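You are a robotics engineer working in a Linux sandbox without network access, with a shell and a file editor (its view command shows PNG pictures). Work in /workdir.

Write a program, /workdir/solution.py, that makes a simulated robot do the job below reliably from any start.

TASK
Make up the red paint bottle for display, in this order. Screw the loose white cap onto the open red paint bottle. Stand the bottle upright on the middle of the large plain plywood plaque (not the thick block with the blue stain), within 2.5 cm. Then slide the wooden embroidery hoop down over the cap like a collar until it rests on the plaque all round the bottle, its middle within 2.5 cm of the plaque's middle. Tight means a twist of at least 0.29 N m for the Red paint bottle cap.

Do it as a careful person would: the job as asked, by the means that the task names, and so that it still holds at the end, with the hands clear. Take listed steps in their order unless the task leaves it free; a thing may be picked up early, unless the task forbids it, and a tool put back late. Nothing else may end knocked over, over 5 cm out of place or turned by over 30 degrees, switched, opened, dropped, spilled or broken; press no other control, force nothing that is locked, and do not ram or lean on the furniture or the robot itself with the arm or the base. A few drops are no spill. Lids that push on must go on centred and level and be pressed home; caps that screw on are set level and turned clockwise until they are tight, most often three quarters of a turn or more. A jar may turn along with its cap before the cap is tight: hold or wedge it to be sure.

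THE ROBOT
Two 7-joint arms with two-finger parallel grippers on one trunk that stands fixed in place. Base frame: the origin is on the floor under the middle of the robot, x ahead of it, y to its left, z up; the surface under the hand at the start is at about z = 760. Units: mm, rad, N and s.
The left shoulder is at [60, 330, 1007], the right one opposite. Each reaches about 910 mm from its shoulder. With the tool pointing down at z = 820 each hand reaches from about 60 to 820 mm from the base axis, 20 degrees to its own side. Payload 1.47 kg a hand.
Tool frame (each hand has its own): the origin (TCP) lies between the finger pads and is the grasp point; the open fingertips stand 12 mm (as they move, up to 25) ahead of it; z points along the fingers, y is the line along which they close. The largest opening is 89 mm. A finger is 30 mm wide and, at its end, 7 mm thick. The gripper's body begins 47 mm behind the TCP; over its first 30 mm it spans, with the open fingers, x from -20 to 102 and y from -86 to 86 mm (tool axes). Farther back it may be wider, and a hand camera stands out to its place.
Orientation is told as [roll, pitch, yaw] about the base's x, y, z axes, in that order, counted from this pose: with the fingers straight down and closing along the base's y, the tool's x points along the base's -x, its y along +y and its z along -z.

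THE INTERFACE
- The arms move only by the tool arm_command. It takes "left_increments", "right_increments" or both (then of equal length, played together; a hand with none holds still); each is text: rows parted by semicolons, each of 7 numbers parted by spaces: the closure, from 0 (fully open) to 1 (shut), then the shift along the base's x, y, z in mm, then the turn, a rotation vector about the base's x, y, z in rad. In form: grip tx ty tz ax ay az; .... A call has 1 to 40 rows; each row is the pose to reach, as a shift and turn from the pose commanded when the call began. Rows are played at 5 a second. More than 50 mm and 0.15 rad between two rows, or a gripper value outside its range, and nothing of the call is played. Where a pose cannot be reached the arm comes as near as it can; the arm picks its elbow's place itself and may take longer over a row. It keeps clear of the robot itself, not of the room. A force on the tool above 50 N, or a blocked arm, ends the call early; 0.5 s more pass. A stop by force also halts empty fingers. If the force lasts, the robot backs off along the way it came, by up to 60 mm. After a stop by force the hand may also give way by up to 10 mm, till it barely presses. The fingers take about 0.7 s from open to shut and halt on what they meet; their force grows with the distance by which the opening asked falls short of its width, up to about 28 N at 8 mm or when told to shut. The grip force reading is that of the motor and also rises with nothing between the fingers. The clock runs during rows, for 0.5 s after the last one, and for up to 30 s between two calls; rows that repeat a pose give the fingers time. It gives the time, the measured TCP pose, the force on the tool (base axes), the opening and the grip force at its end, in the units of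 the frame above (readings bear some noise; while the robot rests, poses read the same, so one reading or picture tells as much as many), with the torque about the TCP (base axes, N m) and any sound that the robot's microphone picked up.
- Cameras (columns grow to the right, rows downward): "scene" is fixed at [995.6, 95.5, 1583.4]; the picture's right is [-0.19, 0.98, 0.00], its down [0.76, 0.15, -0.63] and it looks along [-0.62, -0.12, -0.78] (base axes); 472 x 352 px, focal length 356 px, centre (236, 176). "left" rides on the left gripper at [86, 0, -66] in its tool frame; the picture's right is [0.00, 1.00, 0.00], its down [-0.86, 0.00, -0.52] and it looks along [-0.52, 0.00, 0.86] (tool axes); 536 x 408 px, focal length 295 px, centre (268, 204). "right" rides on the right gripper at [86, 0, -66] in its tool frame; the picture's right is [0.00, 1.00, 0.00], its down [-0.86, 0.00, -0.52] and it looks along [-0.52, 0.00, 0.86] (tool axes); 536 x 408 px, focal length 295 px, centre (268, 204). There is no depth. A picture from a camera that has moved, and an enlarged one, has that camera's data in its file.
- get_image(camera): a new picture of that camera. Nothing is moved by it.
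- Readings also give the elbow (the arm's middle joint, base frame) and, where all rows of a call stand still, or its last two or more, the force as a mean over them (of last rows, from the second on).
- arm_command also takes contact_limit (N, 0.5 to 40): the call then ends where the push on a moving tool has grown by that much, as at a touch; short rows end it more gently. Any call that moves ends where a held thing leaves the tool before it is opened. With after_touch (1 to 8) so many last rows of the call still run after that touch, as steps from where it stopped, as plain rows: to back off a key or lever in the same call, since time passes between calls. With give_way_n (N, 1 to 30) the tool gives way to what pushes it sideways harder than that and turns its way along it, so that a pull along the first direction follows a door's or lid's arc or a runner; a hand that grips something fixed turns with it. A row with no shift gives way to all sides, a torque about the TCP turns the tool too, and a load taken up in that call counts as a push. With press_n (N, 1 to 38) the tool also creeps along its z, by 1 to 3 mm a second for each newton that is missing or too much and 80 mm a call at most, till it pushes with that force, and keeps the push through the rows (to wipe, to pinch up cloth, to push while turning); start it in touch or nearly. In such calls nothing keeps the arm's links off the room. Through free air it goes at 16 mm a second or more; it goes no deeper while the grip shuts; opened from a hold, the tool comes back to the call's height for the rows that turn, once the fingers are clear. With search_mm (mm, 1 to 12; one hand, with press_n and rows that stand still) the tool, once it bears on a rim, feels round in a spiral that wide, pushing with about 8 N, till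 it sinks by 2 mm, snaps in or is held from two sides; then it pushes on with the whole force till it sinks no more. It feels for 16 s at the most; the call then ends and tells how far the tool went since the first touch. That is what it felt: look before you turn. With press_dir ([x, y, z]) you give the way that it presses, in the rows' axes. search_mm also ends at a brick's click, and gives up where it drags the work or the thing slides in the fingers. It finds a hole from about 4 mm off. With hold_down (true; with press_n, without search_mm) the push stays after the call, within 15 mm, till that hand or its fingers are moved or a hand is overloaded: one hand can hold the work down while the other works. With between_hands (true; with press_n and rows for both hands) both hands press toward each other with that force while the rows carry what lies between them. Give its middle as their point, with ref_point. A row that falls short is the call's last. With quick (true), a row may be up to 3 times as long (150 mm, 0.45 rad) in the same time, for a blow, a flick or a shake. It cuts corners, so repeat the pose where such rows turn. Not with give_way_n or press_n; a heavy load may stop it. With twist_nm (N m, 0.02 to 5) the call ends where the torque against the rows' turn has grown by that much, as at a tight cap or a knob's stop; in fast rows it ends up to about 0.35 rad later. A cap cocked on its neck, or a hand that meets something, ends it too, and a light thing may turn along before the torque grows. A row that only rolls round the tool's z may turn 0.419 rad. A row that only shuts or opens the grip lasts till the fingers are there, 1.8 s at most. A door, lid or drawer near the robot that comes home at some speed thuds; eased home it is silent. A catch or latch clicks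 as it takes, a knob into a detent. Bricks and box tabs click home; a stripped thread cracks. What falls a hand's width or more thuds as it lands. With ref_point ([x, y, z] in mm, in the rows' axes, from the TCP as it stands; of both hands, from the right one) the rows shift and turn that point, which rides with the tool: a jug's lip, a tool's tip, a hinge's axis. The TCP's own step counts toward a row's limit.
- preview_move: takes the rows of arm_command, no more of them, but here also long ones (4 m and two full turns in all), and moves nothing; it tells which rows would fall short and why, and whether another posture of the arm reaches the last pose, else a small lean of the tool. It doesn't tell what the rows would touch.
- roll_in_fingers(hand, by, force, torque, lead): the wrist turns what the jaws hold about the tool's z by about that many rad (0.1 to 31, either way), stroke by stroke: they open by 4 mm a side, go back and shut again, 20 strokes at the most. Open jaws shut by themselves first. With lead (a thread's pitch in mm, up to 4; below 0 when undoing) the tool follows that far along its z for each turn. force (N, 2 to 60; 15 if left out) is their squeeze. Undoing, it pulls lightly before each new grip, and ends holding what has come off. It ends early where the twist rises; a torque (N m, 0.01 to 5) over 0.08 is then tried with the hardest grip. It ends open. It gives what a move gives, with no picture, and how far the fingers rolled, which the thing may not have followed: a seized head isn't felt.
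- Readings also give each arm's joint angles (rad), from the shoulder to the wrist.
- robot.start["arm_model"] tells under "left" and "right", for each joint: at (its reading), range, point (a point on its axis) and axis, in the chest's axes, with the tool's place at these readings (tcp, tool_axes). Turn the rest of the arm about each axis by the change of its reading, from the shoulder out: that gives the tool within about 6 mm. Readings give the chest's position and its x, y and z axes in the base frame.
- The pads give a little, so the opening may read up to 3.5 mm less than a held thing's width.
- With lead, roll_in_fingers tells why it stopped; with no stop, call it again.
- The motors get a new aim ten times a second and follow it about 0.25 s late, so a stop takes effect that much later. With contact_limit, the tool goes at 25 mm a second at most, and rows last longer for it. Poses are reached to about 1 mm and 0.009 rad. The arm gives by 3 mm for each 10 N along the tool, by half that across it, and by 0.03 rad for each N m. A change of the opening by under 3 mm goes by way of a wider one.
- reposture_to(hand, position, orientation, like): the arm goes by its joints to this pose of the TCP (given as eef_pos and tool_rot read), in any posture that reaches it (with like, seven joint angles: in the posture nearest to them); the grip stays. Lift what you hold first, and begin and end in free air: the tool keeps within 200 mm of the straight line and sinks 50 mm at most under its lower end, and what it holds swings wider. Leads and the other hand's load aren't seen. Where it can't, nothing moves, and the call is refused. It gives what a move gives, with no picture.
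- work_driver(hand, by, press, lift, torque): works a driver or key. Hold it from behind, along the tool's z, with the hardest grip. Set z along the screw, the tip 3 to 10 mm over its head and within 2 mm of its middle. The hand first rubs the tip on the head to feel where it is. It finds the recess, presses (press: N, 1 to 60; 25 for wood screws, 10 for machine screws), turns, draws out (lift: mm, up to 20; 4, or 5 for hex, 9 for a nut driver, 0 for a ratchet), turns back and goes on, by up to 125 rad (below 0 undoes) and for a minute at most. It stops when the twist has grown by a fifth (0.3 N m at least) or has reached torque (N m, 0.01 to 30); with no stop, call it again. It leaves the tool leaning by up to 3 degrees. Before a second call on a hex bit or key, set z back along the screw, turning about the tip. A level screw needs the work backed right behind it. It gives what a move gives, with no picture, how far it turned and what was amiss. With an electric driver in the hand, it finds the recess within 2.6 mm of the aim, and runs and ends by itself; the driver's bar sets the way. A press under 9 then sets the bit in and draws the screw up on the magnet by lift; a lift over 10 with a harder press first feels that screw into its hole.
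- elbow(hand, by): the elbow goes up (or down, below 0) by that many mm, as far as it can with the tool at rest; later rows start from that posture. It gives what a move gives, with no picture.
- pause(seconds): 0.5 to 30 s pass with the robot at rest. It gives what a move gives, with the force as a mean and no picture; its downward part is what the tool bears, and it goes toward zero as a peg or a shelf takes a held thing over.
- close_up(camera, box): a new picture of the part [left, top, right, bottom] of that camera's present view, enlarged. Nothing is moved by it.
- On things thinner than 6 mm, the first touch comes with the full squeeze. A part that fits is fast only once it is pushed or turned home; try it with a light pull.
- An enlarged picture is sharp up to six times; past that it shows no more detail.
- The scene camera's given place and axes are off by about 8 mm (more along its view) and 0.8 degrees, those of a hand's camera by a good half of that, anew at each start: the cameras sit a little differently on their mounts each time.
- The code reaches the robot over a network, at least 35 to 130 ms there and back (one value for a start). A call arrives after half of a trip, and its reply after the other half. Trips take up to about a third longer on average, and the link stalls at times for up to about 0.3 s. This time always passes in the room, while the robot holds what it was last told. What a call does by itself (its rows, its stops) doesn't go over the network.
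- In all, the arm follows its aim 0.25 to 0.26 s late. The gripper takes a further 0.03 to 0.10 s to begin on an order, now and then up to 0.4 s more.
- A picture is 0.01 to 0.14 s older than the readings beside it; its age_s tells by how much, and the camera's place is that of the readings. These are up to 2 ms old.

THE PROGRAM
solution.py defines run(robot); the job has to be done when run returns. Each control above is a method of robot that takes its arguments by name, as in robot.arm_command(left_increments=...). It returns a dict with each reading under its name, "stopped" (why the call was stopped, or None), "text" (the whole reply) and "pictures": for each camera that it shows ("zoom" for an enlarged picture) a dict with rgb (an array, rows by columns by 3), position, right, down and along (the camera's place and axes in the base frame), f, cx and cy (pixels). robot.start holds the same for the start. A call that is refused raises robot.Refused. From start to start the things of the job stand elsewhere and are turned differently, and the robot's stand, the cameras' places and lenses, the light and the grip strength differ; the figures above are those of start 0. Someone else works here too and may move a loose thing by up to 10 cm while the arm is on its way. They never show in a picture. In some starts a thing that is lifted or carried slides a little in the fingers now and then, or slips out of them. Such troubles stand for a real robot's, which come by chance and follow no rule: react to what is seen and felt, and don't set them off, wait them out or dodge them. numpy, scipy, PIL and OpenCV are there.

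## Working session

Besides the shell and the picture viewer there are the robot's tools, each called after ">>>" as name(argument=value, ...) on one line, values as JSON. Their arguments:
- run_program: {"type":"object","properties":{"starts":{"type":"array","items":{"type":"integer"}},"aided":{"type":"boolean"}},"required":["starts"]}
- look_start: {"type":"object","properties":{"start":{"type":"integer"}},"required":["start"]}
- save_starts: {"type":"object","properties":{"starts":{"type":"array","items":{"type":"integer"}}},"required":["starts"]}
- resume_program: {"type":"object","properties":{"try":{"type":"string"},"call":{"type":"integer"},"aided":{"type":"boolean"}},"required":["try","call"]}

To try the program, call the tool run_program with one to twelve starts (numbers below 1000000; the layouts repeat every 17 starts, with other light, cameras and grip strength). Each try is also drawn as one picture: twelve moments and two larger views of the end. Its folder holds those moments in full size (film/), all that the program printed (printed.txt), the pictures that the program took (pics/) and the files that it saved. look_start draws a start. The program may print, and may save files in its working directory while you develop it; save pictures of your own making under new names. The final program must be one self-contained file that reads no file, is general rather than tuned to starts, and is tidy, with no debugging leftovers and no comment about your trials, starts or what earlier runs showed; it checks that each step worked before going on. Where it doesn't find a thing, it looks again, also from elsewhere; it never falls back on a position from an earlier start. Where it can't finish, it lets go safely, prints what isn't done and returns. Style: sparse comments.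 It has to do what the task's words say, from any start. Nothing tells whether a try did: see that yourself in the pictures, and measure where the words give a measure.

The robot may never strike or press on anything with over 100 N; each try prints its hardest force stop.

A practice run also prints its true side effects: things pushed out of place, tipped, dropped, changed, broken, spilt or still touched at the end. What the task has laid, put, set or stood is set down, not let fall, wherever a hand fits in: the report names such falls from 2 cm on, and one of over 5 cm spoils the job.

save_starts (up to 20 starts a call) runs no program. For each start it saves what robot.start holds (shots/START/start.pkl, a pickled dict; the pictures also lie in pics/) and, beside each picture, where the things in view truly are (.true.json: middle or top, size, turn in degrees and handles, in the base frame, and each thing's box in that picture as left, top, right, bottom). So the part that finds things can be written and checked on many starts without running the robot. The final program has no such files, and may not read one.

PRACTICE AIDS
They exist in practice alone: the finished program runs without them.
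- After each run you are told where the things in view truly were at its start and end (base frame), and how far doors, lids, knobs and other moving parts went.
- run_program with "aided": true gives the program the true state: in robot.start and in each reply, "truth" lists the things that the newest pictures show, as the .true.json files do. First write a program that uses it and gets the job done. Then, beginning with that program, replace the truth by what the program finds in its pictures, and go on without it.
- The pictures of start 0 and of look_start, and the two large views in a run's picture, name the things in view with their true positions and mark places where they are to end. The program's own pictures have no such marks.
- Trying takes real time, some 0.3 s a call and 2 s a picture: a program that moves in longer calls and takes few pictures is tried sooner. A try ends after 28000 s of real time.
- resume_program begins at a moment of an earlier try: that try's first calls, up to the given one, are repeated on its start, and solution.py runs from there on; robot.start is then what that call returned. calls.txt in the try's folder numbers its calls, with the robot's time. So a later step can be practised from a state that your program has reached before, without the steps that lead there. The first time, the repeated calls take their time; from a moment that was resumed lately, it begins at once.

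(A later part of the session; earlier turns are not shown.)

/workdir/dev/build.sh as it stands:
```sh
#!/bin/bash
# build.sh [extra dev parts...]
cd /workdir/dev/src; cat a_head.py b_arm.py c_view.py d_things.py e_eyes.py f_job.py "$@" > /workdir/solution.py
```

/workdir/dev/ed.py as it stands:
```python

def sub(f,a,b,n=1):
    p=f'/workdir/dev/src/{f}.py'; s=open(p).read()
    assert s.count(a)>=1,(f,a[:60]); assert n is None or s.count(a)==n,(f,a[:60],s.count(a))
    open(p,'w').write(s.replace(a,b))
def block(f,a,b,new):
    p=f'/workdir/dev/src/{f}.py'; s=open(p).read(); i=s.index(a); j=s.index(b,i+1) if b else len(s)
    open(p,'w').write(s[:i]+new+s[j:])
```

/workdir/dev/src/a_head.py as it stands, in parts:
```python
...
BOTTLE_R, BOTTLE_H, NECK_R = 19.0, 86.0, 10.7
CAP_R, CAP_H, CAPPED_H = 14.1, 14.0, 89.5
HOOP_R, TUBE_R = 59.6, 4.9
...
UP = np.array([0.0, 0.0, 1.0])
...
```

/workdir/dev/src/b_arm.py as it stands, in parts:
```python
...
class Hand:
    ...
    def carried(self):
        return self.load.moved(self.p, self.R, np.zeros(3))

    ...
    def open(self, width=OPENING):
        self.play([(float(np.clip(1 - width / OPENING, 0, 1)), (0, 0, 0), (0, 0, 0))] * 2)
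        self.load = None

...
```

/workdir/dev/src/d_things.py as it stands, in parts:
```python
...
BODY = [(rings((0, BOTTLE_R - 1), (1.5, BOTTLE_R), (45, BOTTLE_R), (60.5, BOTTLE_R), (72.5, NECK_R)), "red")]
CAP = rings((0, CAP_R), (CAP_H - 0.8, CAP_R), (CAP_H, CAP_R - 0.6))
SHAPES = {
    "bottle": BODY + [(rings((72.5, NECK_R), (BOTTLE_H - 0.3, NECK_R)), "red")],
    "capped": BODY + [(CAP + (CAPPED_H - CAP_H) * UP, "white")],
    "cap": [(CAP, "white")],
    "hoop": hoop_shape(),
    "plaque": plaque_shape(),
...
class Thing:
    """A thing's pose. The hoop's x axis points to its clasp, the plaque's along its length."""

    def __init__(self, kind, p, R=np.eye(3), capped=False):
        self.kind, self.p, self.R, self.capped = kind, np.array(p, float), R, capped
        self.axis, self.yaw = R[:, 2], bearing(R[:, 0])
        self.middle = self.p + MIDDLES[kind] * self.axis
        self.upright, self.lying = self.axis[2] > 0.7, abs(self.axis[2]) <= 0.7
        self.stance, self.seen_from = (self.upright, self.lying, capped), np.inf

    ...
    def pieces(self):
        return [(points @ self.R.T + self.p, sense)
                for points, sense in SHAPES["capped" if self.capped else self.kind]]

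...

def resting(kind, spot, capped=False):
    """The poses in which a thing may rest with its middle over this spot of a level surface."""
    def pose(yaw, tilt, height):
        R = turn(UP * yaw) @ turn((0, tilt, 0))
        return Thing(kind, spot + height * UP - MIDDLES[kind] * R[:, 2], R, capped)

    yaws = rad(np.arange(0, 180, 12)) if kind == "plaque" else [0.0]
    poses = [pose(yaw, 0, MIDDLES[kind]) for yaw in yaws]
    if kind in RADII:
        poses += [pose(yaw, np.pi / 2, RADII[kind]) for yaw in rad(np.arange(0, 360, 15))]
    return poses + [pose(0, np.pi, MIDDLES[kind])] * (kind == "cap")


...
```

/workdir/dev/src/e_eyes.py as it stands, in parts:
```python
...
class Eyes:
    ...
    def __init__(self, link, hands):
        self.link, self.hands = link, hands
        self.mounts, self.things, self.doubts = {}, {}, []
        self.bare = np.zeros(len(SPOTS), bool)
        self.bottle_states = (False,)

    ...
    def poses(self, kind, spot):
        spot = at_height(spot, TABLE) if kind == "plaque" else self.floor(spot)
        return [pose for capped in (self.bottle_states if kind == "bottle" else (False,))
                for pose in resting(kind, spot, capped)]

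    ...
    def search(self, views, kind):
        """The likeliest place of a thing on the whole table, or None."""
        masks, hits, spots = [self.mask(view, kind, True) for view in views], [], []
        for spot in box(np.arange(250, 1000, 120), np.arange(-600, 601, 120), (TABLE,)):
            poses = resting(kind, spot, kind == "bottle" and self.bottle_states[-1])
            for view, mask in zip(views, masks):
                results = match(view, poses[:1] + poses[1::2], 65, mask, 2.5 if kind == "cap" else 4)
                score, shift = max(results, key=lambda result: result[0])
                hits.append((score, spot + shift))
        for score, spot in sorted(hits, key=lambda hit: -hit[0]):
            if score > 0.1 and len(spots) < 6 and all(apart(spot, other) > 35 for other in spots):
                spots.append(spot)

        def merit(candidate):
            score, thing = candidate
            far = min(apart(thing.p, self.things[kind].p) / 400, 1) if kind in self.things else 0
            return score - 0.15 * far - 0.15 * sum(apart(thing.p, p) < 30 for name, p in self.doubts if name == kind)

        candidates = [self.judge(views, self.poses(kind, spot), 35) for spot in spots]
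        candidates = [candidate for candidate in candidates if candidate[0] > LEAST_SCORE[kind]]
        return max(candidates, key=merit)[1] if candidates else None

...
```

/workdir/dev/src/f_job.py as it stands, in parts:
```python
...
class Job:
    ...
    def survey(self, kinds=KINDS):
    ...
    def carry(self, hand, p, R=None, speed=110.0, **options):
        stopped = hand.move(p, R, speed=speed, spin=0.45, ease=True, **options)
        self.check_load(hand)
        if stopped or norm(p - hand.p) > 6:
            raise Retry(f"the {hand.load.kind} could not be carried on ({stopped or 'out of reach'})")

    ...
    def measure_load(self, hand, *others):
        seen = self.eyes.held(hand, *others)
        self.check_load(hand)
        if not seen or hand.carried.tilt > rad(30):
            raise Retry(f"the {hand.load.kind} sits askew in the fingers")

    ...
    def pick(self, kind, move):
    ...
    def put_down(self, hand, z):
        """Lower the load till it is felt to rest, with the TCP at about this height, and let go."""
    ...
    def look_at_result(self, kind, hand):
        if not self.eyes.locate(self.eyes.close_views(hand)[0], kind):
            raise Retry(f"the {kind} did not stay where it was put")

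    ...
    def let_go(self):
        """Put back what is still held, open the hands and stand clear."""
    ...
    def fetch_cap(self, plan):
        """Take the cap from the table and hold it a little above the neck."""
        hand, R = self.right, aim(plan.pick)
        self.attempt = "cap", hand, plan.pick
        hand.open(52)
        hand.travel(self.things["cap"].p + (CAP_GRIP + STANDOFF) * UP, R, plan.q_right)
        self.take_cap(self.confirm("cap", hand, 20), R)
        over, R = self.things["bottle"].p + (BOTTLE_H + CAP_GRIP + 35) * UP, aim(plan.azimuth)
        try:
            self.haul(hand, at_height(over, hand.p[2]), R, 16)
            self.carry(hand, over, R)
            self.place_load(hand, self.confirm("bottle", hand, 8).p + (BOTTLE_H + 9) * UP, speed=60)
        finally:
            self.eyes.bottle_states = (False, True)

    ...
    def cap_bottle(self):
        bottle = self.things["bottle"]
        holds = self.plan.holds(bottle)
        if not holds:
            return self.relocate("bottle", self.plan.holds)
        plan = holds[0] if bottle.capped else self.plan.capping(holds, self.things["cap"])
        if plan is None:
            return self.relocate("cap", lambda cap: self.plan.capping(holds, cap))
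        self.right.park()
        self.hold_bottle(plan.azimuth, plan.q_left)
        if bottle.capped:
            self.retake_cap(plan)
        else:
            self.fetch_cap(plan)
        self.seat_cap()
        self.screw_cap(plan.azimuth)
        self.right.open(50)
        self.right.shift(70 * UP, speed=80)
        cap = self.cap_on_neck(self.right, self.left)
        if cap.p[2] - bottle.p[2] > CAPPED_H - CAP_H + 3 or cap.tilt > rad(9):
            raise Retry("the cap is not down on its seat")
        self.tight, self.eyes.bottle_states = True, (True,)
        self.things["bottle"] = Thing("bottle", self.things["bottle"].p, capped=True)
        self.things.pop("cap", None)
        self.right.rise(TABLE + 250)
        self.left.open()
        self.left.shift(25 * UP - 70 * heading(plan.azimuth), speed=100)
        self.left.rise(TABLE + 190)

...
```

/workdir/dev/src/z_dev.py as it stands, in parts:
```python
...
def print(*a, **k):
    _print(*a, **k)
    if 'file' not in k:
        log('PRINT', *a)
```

```bash
cd /workdir && head -1 runs/012_start6/log.txt; for s in 6 12; do sed -n '/INJECT/,/seat_cap/p' runs/012_start$s/log.txt | grep -v " find =\|plaque\|<hoop" | cut -c1-150; done; grep -B4 "hoop slipped" runs/012_start12/log.txt | cut -c1-150
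```

```text
   0.0 #  0  FAULT cap_neck /workdir/runs/012_start6 1229.4
  52.6 # 41     INJECT drop cap_neck
  58.1 # 45  PRINT Trouble: the cap slipped out of the fingers.
  58.1 # 45  let_go
  72.1 # 52  survey
  73.2 # 56       fit (v11r) [-0.5  1.7  0. ] [0. 0. 0.] sup 0.78 len 241
  73.2 # 56    locate = True (v11r,<bottle+ [ 451.3 -167.3  802. ] tilt0 yaw0 ERR[ 1.3  1.7 -1. ] T0>)
  73.2 # 56   look_around bottle
  77.4 # 62        fit (v13r) [-1.2 -0.6  0. ] [0. 0. 0.] sup 0.76 len 199
  77.4 # 62     locate = True (v13r,<bottle+ [ 450. -168.  802.] tilt0 yaw0 ERR[ 0.  1. -1.] T0>)
  81.8 # 68       fit (v14l) [0.1 6.  0. ] [ 0.   0.  -0.7] sup 0.95 len 318
  81.8 # 68       fit (v14l) [0.8 4.6 0. ] [0. 0. 0.] sup 0.97 len 909
  81.8 # 68  cap_bottle
  81.8 # 68   hold_bottle -1.57 [ 0.9  0.7 -0.3  2.   2.2  1.3 -2.7]
  86.0 # 70    confirm bottle left 30
  87.0 # 72        fit (v16l) [ 0.2 -3.   0. ] [0. 0. 0.] sup 0.95 len 231
  87.0 # 72     locate = True (v16l,<bottle+ [ 450.3 -171.   802. ] tilt0 yaw0 ERR[ 0.3 -2.  -1. ] T0>)
  88.5 # 73    confirm bottle left 10
  89.6 # 75        fit (v17l) [-0.1 -3.1  0. ] [0. 0. 0.] sup 0.55 len 247
  89.6 # 75        fit (v17l) [-0.1 -0.5  0. ] [0. 0. 0.] sup 0.55 len 247
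  89.6 # 75     locate = False (v17l,<bottle+ [ 450.3 -171.   802. ] tilt0 yaw0 ERR[ 0.3 -2.  -1. ] T0>)
  89.6 # 75  PRINT Trouble: the bottle is not where it was.
  89.6 # 75  let_go
  98.3 # 81  survey
  99.3 # 85       fit (v19r) [0.5 3.4 0. ] [0. 0. 0.] sup 0.76 len 246
  99.3 # 85    locate = True (v19r,<bottle+ [ 450.3 -171.   802. ] tilt0 yaw0 ERR[ 0.3 -2.  -1. ] T0>)
  99.3 # 85   look_around bottle
 103.7 # 91        fit (v21r) [0.  2.9 0. ] [0. 0. 0.] sup 0.76 len 197
 103.7 # 91     locate = True (v21r,<bottle+ [ 450.3 -168.1  802. ] tilt0 yaw0 ERR[ 0.3  0.9 -1. ] T0>)
 108.3 # 97       fit (v22l) [-0.7  0.6  0. ] [ 0.  0. -0.] sup 1.00 len 318
 108.3 # 97       fit (v22l) [-0.2  0.2  0. ] [0. 0. 0.] sup 0.97 len 886
 108.3 # 97  cap_bottle
 108.3 # 97   hold_bottle -1.31 [ 1.1  0.6 -0.3  2.2  2.5  1.2 -2.8]
 113.4 # 99    confirm bottle left 30
 114.5 #101        fit (v24l) [ 0.4 -2.5  0. ] [0. 0. 0.] sup 0.93 len 232
 114.5 #101     locate = True (v24l,<bottle+ [ 450.7 -170.6  802. ] tilt0 yaw0 ERR[ 0.7 -1.6 -1. ] T0>)
 116.0 #102    confirm bottle left 10
 117.1 #104        fit (v25l) [ 0.3 -3.   0. ] [0. 0. 0.] sup 0.54 len 246
 117.1 #104        fit (v25l) [0.4 0.6 0. ] [0. 0. 0.] sup 0.55 len 246
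 117.1 #104     locate = False (v25l,<bottle+ [ 450.7 -170.6  802. ] tilt0 yaw0 ERR[ 0.7 -1.6 -1. ] T0>)
 117.1 #104  PRINT Trouble: the bottle is not where it was.
 117.1 #104  let_go
 125.9 #110  survey
 127.0 #114       fit (v27r) [0.2 3.5 0. ] [0. 0. 0.] sup 0.78 len 247
 127.0 #114    locate = True (v27r,<bottle+ [ 450.7 -170.6  802. ] tilt0 yaw0 ERR[ 0.7 -1.6 -1. ] T0>)
 127.0 #114   look_around bottle
 131.3 #120        fit (v29r) [-0.6  2.5  0. ] [0. 0. 0.] sup 0.76 len 197
 131.3 #120     locate = True (v29r,<bottle+ [ 450.1 -168.1  802. ] tilt0 yaw0 ERR[ 0.1  0.9 -1. ] T0>)
 135.8 #126       fit (v30l) [ 1.8 -1.   0. ] [0.  0.  0.2] sup 1.00 len 311
 135.8 #126       fit (v30l) [ 1.2 -1.   0. ] [0. 0. 0.] sup 0.96 len 889
 135.8 #126  cap_bottle
 135.8 #126   hold_bottle -1.57 [ 0.9  0.7 -0.3  2.   2.2  1.3 -2.7]
 140.6 #128    confirm bottle left 30
 141.6 #130        fit (v32l) [ 0.3 -2.8  0. ] [0. 0. 0.] sup 0.92 len 229
 141.6 #130     locate = True (v32l,<bottle+ [ 450.4 -170.9  802. ] tilt0 yaw0 ERR[ 0.4 -1.9 -1. ] T0>)
 143.7 #131    confirm bottle left 10
 144.8 #133        fit (v33l) [-0.4 -3.1  0. ] [0. 0. 0.] sup 0.57 len 248
 144.8 #133     locate = True (v33l,<bottle+ [ 450. -174.  802.] tilt0 yaw0 ERR[-0. -5. -1.] T0>)
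 148.3 #135    confirm bottle left 8
 149.4 #137        fit (v34l) [-0.4  2.1  0. ] [0. 0. 0.] sup 0.57 len 221
 149.4 #137     locate = True (v34l,<bottle+ [ 449.6 -171.8  802. ] tilt0 yaw0 ERR[-0.4 -2.8 -1. ] T0>)
 154.9 #142    shut = True (37.50,[ 449.6 -161.3  806.4])
 154.9 #142   retake_cap Capping(1.88 az-90 pick-90)
 163.3 #148       fit (v35r,v36l) [-0.1  2.1 -0.3] [2.2 1.8 0. ] sup 0.88 len 175
 163.3 #148    cap_on_neck = <cap [ 449.5 -169.7  846.7] tilt3 yaw0 ERR[-0.5 -0.7 -0.3] T0> 
 163.3 #148    take_cap <cap [ 449.5 -169.7  846.7] tilt3 yaw0 ERR[-0.5 -0.7 -0.3] T0> M
 169.7 #154     shut = True (28.80,[ 449.  -169.4  866.3])
 169.7 #154   seat_cap
  42.1 # 29      INJECT drop cap_side
  49.2 # 34  PRINT Trouble: the cap slipped out of the fingers.
  49.2 # 34  let_go
  66.6 # 45  survey
  67.7 # 49       fit (v7l) [-1.9 -4.9  0. ] [0. 0. 0.] sup 0.87 len 232
  67.7 # 49    locate = True (v7l,<bottle [589.   28.2 802. ] tilt0 yaw0 ERR[-2.  -6.8 -1. ] T0>)
  67.7 # 49   look_around bottle
  74.7 # 55        fit (v9l) [1.9 5.1 0. ] [0. 0. 0.] sup 0.88 len 165
  74.7 # 55     locate = True (v9l,<bottle [591.   33.3 802. ] tilt0 yaw0 ERR[-0.  -1.7 -1. ] T0>)
  81.0 # 61       fit (v11l) [  2.8 -11.2   0. ] [ 0.   0.  -1.4] sup 1.00 len 328
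  81.0 # 61       fit (v11l) [ 2.3 -7.7  0. ] [0. 0. 0.] sup 0.97 len 839
  81.0 # 61    locate = True (v12r,<cap [ 599.6 -189.1  767. ] tilt0 yaw0 ERR[2.6 0.9 0. ] T0>)
  81.0 # 61  cap_bottle
  81.0 # 61   capping = Capping(1.14 az-75 pick-55) 
  81.0 # 61   hold_bottle -1.31 [ 0.5  0.7 -0.4  2.   2.   1.4 -2.6]
  85.1 # 63    confirm bottle left 30
  86.2 # 65        fit (v13l) [-1.1 -1.1  0. ] [0. 0. 0.] sup 0.81 len 187
  86.2 # 65     locate = True (v13l,<bottle [589.9  32.2 802. ] tilt0 yaw0 ERR[-1.1 -2.8 -1. ] T0>)
  88.1 # 66    confirm bottle left 10
  89.2 # 68        fit (v14l) [ 1.  -0.2  0. ] [0. 0. 0.] sup 0.78 len 211
  89.2 # 68     locate = True (v14l,<bottle [590.8  32.  802. ] tilt0 yaw0 ERR[-0.2 -3.  -1. ] T0>)
  92.9 # 70    confirm bottle left 8
  94.0 # 72        fit (v15l) [0.2 1.3 0. ] [0. 0. 0.] sup 0.88 len 186
  94.0 # 72     locate = True (v15l,<bottle [591.   33.3 802. ] tilt0 yaw0 ERR[ 0.  -1.7 -1. ] T0>)
  98.1 # 75    shut = True (37.50,[588.1  42.7 805.6])
  98.1 # 75   fetch_cap Capping(1.14 az-75 pick-55)
 104.9 # 78    confirm cap right 20
 106.0 # 80     locate = True (v16r,<cap [ 596.7 -191.2  767. ] tilt0 yaw0 ERR[-0.3 -1.2  0. ] T0>)
 106.0 # 80    take_cap <cap [ 596.7 -191.2  767. ] tilt0 yaw0 ERR[-0.3 -1.2  0. ] T0> M
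 112.2 # 85     shut = True (28.70,[ 596.6 -191.   787.4])
 112.2 # 85    haul right [590.6  33.2 787.4] M 16
 112.2 # 85     draw_near right [590.6  33.2 787.4] M 16
 120.5 # 90    confirm bottle right 8
 121.6 # 92        fit (v17r) [-0.2  1.3  0. ] [0. 0. 0.] sup 0.73 len 175
 121.6 # 92     locate = True (v17r,<bottle [590.5  34.5 802. ] tilt0 yaw0 ERR[ 0.5  0.5 -1. ] T0>)
 121.6 # 92    place_load right [590.5  34.5 855. ]
 123.2 # 93   seat_cap
 253.1 #172     locate = True (v30r,<hoop [593.8 308.  764.9] tilt0 yaw5 ERR[ 0.8  0.2 -0.1] T0 dyaw1>)
 258.8 #176      ! arm_command right stopped in row 10 (right hand): the force on the tool changed by as much as [635.7 264.3 788.2] [ 0.6 -1.1  0.1] 
 261.0 #178    shut = True (9.80,[635.8 264.4 789.2])
 261.0 #178   draw_near right [746.2  35.3 797.6] M 30
 262.2 #179  PRINT Trouble: the hoop slipped out of the fingers.
```

```bash
cd /workdir && python - <<'EOF'
exec(open('dev/ed.py').read())
sub('a_head','CAP_R, CAP_H, CAPPED_H = 14.1, 14.0, 89.5','CAP_R, CAP_H, CAPPED_H, LOOSE_H = 14.1, 14.0, 89.5, 94.5')
sub('d_things','''    "capped": BODY + [(CAP + (CAPPED_H - CAP_H) * UP, "white")],
''','')
sub('d_things','''        return [(points @ self.R.T + self.p, sense)
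                for points, sense in SHAPES["capped" if self.capped else self.kind]]''','''        shape = BODY + [(CAP + (self.capped - CAP_H) * UP, "white")] if self.capped else SHAPES[self.kind]
        return [(points @ self.R.T + self.p, sense) for points, sense in shape]''')
sub('d_things','''"""A thing's pose. The hoop's x axis points to its clasp, the plaque's along its length."""''','''"""A thing's pose. The hoop's x axis points to its clasp; capped is a bottle's height with its cap on."""''')
sub('d_things','R=np.eye(3), capped=False','R=np.eye(3), capped=0.0')
sub('d_things','spot, capped=False','spot, capped=0.0')
sub('e_eyes','self.bottle_states = (False,)','self.bottle_states = (0.0,)')
sub('e_eyes','else (False,))','else (0.0,))')
sub('e_eyes','resting(kind, spot, kind == "bottle" and self.bottle_states[-1])','resting(kind, spot, self.bottle_states[-1] * (kind == "bottle"))')
sub('f_job','bottle_states = (False, True)','bottle_states = (0.0, LOOSE_H)')
sub('f_job','= True, (True,)','= True, (CAPPED_H,)')
sub('f_job','capped=True)','capped=CAPPED_H)')
EOF
cat > dev/src/z_exp.py <<'EOF'


def run(robot):
    job = Job(robot)
    job.survey()
    out = []
    for k in range(12):
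        try:
            hoop = job.things['hoop']
            move = job.plan.move(hoop, hoop.middle)
            hand = job.pick('hoop', move)
            p, R = hand.p, hand.R
            w0 = hand.width
            job.carry(hand, p + 30 * UP)
            job.carry(hand, p + (0, 0, 110))
            job.measure_load(hand)
            out.append(f"ok{np.degrees(hand.carried.tilt):.0f}")
            job.carry(hand, p + 20 * UP)
            job.put_down(hand, p[2])
            job.look_at_result('hoop', hand)
        except Retry as t:
            out.append(str(t)[9:20])
            job.let_go()
            job.survey()
    print(out)
EOF
dev/build.sh z_dev.py z_exp.py
```

```text
(no output)
```

>>> run_program(starts=[12,6,15], aided=true)

```text
start 12: the program ran to its end; ended at 415 s after 320 calls; force stops 0; side effects: none; picture: runs/013_start12/film.png
truly, at the start (base frame, mm): red paint bottle middle [591.0, 35.0, 803.0], turned -75.0 degrees; plywood plaque middle [719.0, 89.0, 764.0], turned -52.0 degrees; embroidery hoop middle [596.0, 308.0, 765.0], turned -86.0 degrees; Red paint bottle cap middle [620.0, -200.0, 767.0], turned -90.0 degrees
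truly, at the end (base frame, mm): red paint bottle middle [591.0, 35.0, 803.0], turned -75.0 degrees; plywood plaque middle [719.0, 89.0, 764.0], turned -52.0 degrees; embroidery hoop middle [570.0, 320.0, 765.0], turned -95.0 degrees; Red paint bottle cap middle [620.0, -200.0, 767.0], turned -90.0 degrees; rubber stamp middle [740.0, -435.0, 774.0], turned -104.0 degrees
truly, parts that move: charm organiser left clip turns from 0 (shut) to 100 (open) degrees: -0 at the start, -0 to -0 on the way, -0 at the end; charm organiser right clip turns from 0 (shut) to 100 (open) degrees: -0 at the start, -0 to -0 on the way, -0 at the end
['ok1', 'slipped out', 'ok1', 'ok1', 'ok1', 'slipped out', 'slipped out', 'slipped out', 'ok2', 'slipped out', 'ok2', 'ok2', 'slipped out']

start 6: the program ran to its end; ended at 416 s after 335 calls; force stops 0; side effects: none; picture: runs/013_start6/film.png
truly, at the start (base frame, mm): red paint bottle middle [450.0, -169.0, 803.0], turned -16.0 degrees; plywood plaque middle [818.0, 8.0, 764.0], turned 140.0 degrees; embroidery hoop middle [463.0, 135.0, 765.0], turned -17.0 degrees; Red paint bottle cap middle [570.0, -150.0, 767.0], turned -90.0 degrees
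truly, at the end (base frame, mm): red paint bottle middle [450.0, -169.0, 803.0], turned -16.0 degrees; plywood plaque middle [818.0, 8.0, 764.0], turned 140.0 degrees; embroidery hoop middle [473.0, 111.0, 765.0], turned -11.0 degrees; rubber stamp middle [690.0, -385.0, 774.0], turned -104.0 degrees; plywood tag middle [700.0, -510.0, 762.0], turned -109.0 degrees
['ok1', 'ok1', 'ok1', 'ok1', 'ok1', 'ok1', 'slipped out', 'ok2', 'slipped out', 'ok1', 'ok0', 'slipped out']

start 15: the program ran to its end; ended at 417 s after 330 calls; force stops 0; side effects: none; picture: runs/013_start15/film.png
truly, at the start (base frame, mm): red paint bottle middle [415.0, 49.0, 803.0], turned -170.0 degrees; plywood plaque middle [754.0, 60.0, 764.0], turned 20.0 degrees; embroidery hoop middle [442.0, 253.0, 765.0], turned -107.0 degrees; Red paint bottle cap middle [570.0, -100.0, 767.0], turned -90.0 degrees
truly, at the end (base frame, mm): red paint bottle middle [415.0, 49.0, 803.0], turned -170.0 degrees; plywood plaque middle [754.0, 60.0, 764.0], turned 20.0 degrees; embroidery hoop middle [435.0, 239.0, 765.0], turned -102.0 degrees; Red paint bottle cap middle [570.0, -100.0, 767.0], turned -90.0 degrees; brad tin lid middle [806.0, 272.0, 777.0], turned -138.0 degrees; round brad tin middle [806.0, 272.0, 769.0], turned -138.0 degrees; rubber stamp middle [690.0, -335.0, 774.0], turned -104.0 degrees; plywood tag middle [700.0, -460.0, 762.0], turned -109.0 degrees
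['ok1', 'ok2', 'ok2', 'ok1', 'ok1', 'ok2', 'ok1', 'ok1', 'ok1', 'ok2', 'ok2', 'ok2']
```

```bash
cd /workdir && for s in 12 6 15; do echo == $s; grep "shut =\|left the tool\|let_go\|move =\|held =\|put_down" runs/013_start$s/log.txt | cut -c1-140 | sed 's/! arm_command//; s/stopped in//; s/the commanded.*\[\(.*\)\] \[.*\] \[\]/\1/; s/tilt45//; s/ERR.*T/T/' | awk '{$2="";printf "%s | ", $0} /let_go|put_down/{print ""}' | sed 's/move = Move//; s/  */ /g' | cut -c1-250; done
```

```text
== 12
1.1 4 (0.45 right [-12.1 59.6 21.5] 70->65) hoop | 32.0 17 shut = True (10.30,[535.7 323.3 789. ]) | 36.0 21 held = True <hoop [594.2 311.3 874.9] tilt1 yaw3 T0 dyaw-3> | 38.4 22 put_down right 789.00 | 
49.1 31 (0.44 right [-12.1 59.6 21.5] 70->65) hoop | 67.3 46 shut = True (10.00,[536.5 324.2 789. ]) | 68.5 47 let_go | 
69.4 48 left row 2 (right hand): the held thing left the tool; the commanded [ 430. 430.3 1099.6] [-0.1 | 79.5 57 (0.45 right [-12.1 59.6 21.5] 70->65) hoop | 98.3 70 shut = True (9.80,[534.2 326.2 789.2]) | 102.4 74 held = True <hoop [592.8 312.9 87
115.9 84 (0.44 right [-12.1 59.6 21.5] 70->65) hoop | 132.2 97 shut = True (10.30,[533.9 326.5 789.3]) | 136.3 held = True <hoop [592.3 313.3 874.6] tilt1 yaw8 T0 dyaw2> | 138.7 put_down right 789.30 | 
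149.9 (0.44 right [-12.1 59.6 21.5] 70->65) hoop | 166.2 shut = True (10.10,[534. 326.1 788.9]) | 170.3 held = True <hoop [592. 314. 874.4] tilt1 yaw7 T0 dyaw1> | 172.7 put_down right 788.90 | 
183.2 (0.44 right [-12.1 59.6 21.5] 70->65) hoop | 199.9 shut = True (10.10,[533.7 326.4 789.1]) | 202.9 let_go | 
203.7 left row 1 (right hand): the held thing left the tool; the commanded [ 430. 430.3 1099.6] [0.6 0 | 212.1 (0.45 right [-12.1 59.6 21.5] 72->67) hoop | 232.0 shut = True (10.10,[511.7 345.4 788.7]) | 233.2 let_go | 
234.2 left row 2 (right hand): the held thing left the tool; the commanded [ 430. 430.3 1099.6] [-0.7 | 243.3 (0.45 right [-12.1 59.6 21.5] 72->67) hoop | 262.0 shut = True (10.00,[509.2 345. 789.2]) | 265.1 let_go | 
266.0 left row 2 (right hand): the held thing left the tool; the commanded [ 430. 430.3 1099.6] [ 0.4 | 273.9 (0.12 right [-12.1 -59.6 21.5] 52->52) hoop | 292.8 shut = True (10.50,[607. 284.9 788.9]) | 297.1 held = True <hoop [563.5 327.6 873.7] til
311.0 (0.43 right [-12.1 -59.6 21.5] 52->52) hoop | 328.4 shut = True (10.50,[608.5 283.6 789.4]) | 329.6 let_go | 
330.5 left row 2 (right hand): the held thing left the tool; the commanded [ 430. 430.3 1099.6] [ 0.6 | 340.1 (0.12 right [-12.1 -59.6 21.5] 52->52) hoop | 360.0 shut = True (10.10,[610.5 282.8 789.2]) | 364.1 held = True <hoop [567.1 324.7 873.1] ti
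377.7 (0.42 right [-12.1 -59.6 21.5] 52->52) hoop | 395.8 shut = True (10.50,[611.3 282.2 788.7]) | 400.1 held = True <hoop [568.1 325.2 873.8] tilt2 yaw-3 T0 dyaw-1> | 402.6 put_down right 788.70 | 
403.7 right row 1 (right hand): the held thing left the tool; the commanded [610.7 281.8 802.2] [-0.5 0 | 403.7 let_go | 
== 6
1.1 4 (0.50 right tilt0 [ 0. -59.6 20.3] 49->49) hoop | 34.2 19 shut = True (12.40,[507.3 92.9 785.3]) | 38.2 23 held = True <hoop [461.6 130.6 871.3] tilt1 yaw73 T0 dyaw1> | 40.5 24 put_down right 785.30 | 
51.2 33 (0.50 right tilt0 [ 0. -59.6 20.3] 49->49) hoop | 66.7 47 shut = True (12.30,[508. 93.4 785.8]) | 70.7 51 held = True <hoop [462.9 130.9 872.8] tilt1 yaw72 T0 dyaw0> | 72.9 52 put_down right 785.80 | 
83.4 61 (0.50 right tilt0 [ 0. -59.6 20.3] 49->49) hoop | 100.8 74 shut = True (12.40,[506.1 92.5 785.1]) | 104.8 78 held = True <hoop [462.8 130.6 868.9] tilt1 yaw73 T0 dyaw-1> | 106.9 79 put_down right 785.10 | 
117.2 88 (0.50 right tilt0 [ 0. -59.6 20.3] 49->49) hoop | 134.4 shut = True (11.80,[503.9 92.1 785.8]) | 138.4 held = True <hoop [458.2 129.5 870.4] tilt1 yaw73 T0 dyaw-2> | 140.7 put_down right 785.80 | 
151.2 (0.50 right tilt0 [ 0. -59.6 20.3] 49->49) hoop | 169.5 shut = True (12.10,[503.2 89.4 785.3]) | 173.5 held = True <hoop [458. 129.3 871.1] tilt1 yaw73 T0 dyaw-3> | 176.0 put_down right 785.30 | 
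186.2 (0.50 right tilt0 [ 0. -59.6 20.3] 49->49) hoop | 204.0 shut = True (12.20,[503.1 85.8 785.9]) | 208.0 held = True <hoop [458.7 123. 872.5] tilt1 yaw77 T0 dyaw0> | 210.6 put_down right 785.90 | 
221.4 (0.50 right tilt0 [ 0. -59.6 20.3] 49->49) hoop | 239.6 shut = True (11.70,[504.5 85.3 785.9]) | 240.8 let_go | 
241.7 left row 2 (right hand): the held thing left the tool; the commanded [ 430.1 429.9 1100.3] [-0.3 | 251.2 (0.50 right tilt0 [ 0. -59.6 20.3] 48->48) hoop | 270.3 shut = True (12.10,[508.8 78.8 786.2]) | 274.3 held = True <hoop [461.7 117.2 868.1
286.9 (0.50 right tilt0 [ 0. -59.6 20.3] 48->48) hoop | 304.5 shut = True (12.40,[508.3 76.4 786.1]) | 305.8 let_go | 
306.8 left row 2 (right hand): the held thing left the tool; the commanded [ 430.1 429.9 1100.3] [ 0.5 | 316.1 (0.50 right tilt0 [ 0. -59.6 20.3] 47->47) hoop | 335.3 shut = True (12.50,[510.1 71.9 785.8]) | 339.3 held = True <hoop [465.8 112. 871.2]
352.1 (0.50 right tilt0 [ 0. -59.6 20.3] 47->47) hoop | 369.9 shut = True (12.40,[512.6 69.8 785.9]) | 373.8 held = True <hoop [468.6 108.7 869.9] tilt0 yaw77 T0 dyaw-2> | 376.2 put_down right 785.90 | 
386.6 (0.50 right tilt0 [ 0. -59.6 20.3] 47->47) hoop | 403.6 shut = True (12.30,[514.7 70. 786. ]) | 404.8 let_go | 
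405.6 left row 2 (right hand): the held thing left the tool; the commanded [ 430.1 429.9 1100.3] [-0.5 | 
== 15
1.1 4 (0.50 left tilt0 [ 0. -59.6 20.3] -11->-11) hoop | 31.9 17 shut = True (12.60,[427.1 194.4 786. ]) | 36.1 21 held = True <hoop [436.8 253.1 873.5] tilt1 yaw-18 T0 dyaw-1> | 38.5 22 put_down left 786.00 | 
49.4 31 (0.50 left tilt0 [ 0. -59.6 20.3] -12->-12) hoop | 64.4 44 shut = True (12.20,[426. 192.4 786.3]) | 68.5 48 held = True <hoop [437. 250.5 871.6] tilt2 yaw-18 T0 dyaw-1> | 71.0 49 put_down left 786.30 | 
81.6 58 (0.50 left tilt0 [ 0. -59.6 20.3] -12->-12) hoop | 96.8 71 shut = True (12.70,[423.1 191.1 785.7]) | 100.9 75 held = True <hoop [434.5 249.1 873.2] tilt2 yaw-17 T0 dyaw-2> | 103.4 76 put_down left 785.70 | 
114.0 85 (0.50 left tilt0 [ 0. -59.6 20.3] -12->-12) hoop | 129.6 98 shut = True (12.40,[422.3 190.2 785.9]) | 133.7 held = True <hoop [434.3 248.6 873.1] tilt1 yaw-17 T0 dyaw-2> | 136.1 put_down left 785.90 | 
146.7 (0.50 left tilt0 [ 0. -59.6 20.3] -12->-12) hoop | 162.2 shut = True (12.60,[421.3 188.6 785.8]) | 166.4 held = True <hoop [432.5 247. 873.4] tilt1 yaw-17 T0 dyaw-3> | 169.2 put_down left 785.80 | 
180.0 (0.50 left tilt0 [ 0. -59.6 20.3] -13->-13) hoop | 196.3 shut = True (12.60,[419.8 188.1 786.1]) | 200.4 held = True <hoop [432.5 246.3 873.9] tilt2 yaw-13 T0 dyaw1> | 203.1 put_down left 786.10 | 
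213.7 (0.50 left tilt0 [ 0. -59.6 20.3] -13->-13) hoop | 229.5 shut = True (12.00,[419. 187.3 786. ]) | 233.7 held = True <hoop [431.8 244.9 874.6] tilt1 yaw-12 T0 dyaw1> | 236.3 put_down left 786.00 | 
247.0 (0.50 left tilt0 [ 0. -59.6 20.3] -13->-13) hoop | 263.1 shut = True (12.60,[418.8 187.4 785.9]) | 267.2 held = True <hoop [431.1 245.4 873.4] tilt1 yaw-12 T0 dyaw1> | 269.7 put_down left 785.90 | 
280.6 (0.50 left tilt0 [ 0. -59.6 20.3] -13->-13) hoop | 296.7 shut = True (12.20,[419.6 186.5 785.9]) | 300.9 held = True <hoop [432. 244.5 873.1] tilt1 yaw-12 T0 dyaw1> | 303.5 put_down left 785.90 | 
314.4 (0.50 left tilt0 [ 0. -59.6 20.3] -13->-13) hoop | 330.1 shut = True (12.70,[418.8 185.6 786. ]) | 334.2 held = True <hoop [430.2 244.3 872.9] tilt2 yaw-12 T0 dyaw-0> | 336.8 put_down left 786.00 | 
347.9 (0.50 left tilt0 [ 0. -59.6 20.3] -13->-13) hoop | 364.9 shut = True (12.30,[419.1 183.9 785.8]) | 369.0 held = True <hoop [432.6 242. 873.8] tilt2 yaw-12 T0 dyaw-0> | 371.5 put_down left 785.80 | 
382.3 (0.50 left tilt0 [ 0. -59.6 20.3] -14->-14) hoop | 399.2 shut = True (12.20,[418.5 181.7 786.1]) | 403.4 held = True <hoop [432.4 238.9 873. ] tilt2 yaw-12 T0 dyaw-0> | 405.9 put_down left 786.10 | 
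```

```bash
cd /workdir; ls; ls dev dev/src; wc -l dev/src/*.py
```

```text
dev
pics
runs
shots
solution.py
start0
dev:
base.py
build.sh
ed.py
fb.sh
grip.png
hands.png
k1.py
kin.py
lg.sh
m.png
mont.py
objs.png
off.py
old
plan_test.py
recs.py
scenes0.png
scenes12.png
scenes6.png
src
st.py
summ.py
summ2.py
sv.py
t.py
vis.py

dev/src:
a_head.py
b_arm.py
c_view.py
d_things.py
e_eyes.py
f_job.py
z_dev.py
z_exp.py
z_fault.py
z_list.py
   97 dev/src/a_head.py
  224 dev/src/b_arm.py
  153 dev/src/c_view.py
  173 dev/src/d_things.py
  213 dev/src/e_eyes.py
  682 dev/src/f_job.py
  125 dev/src/z_dev.py
   25 dev/src/z_exp.py
   86 dev/src/z_fault.py
    1 dev/src/z_list.py
 1779 total
```

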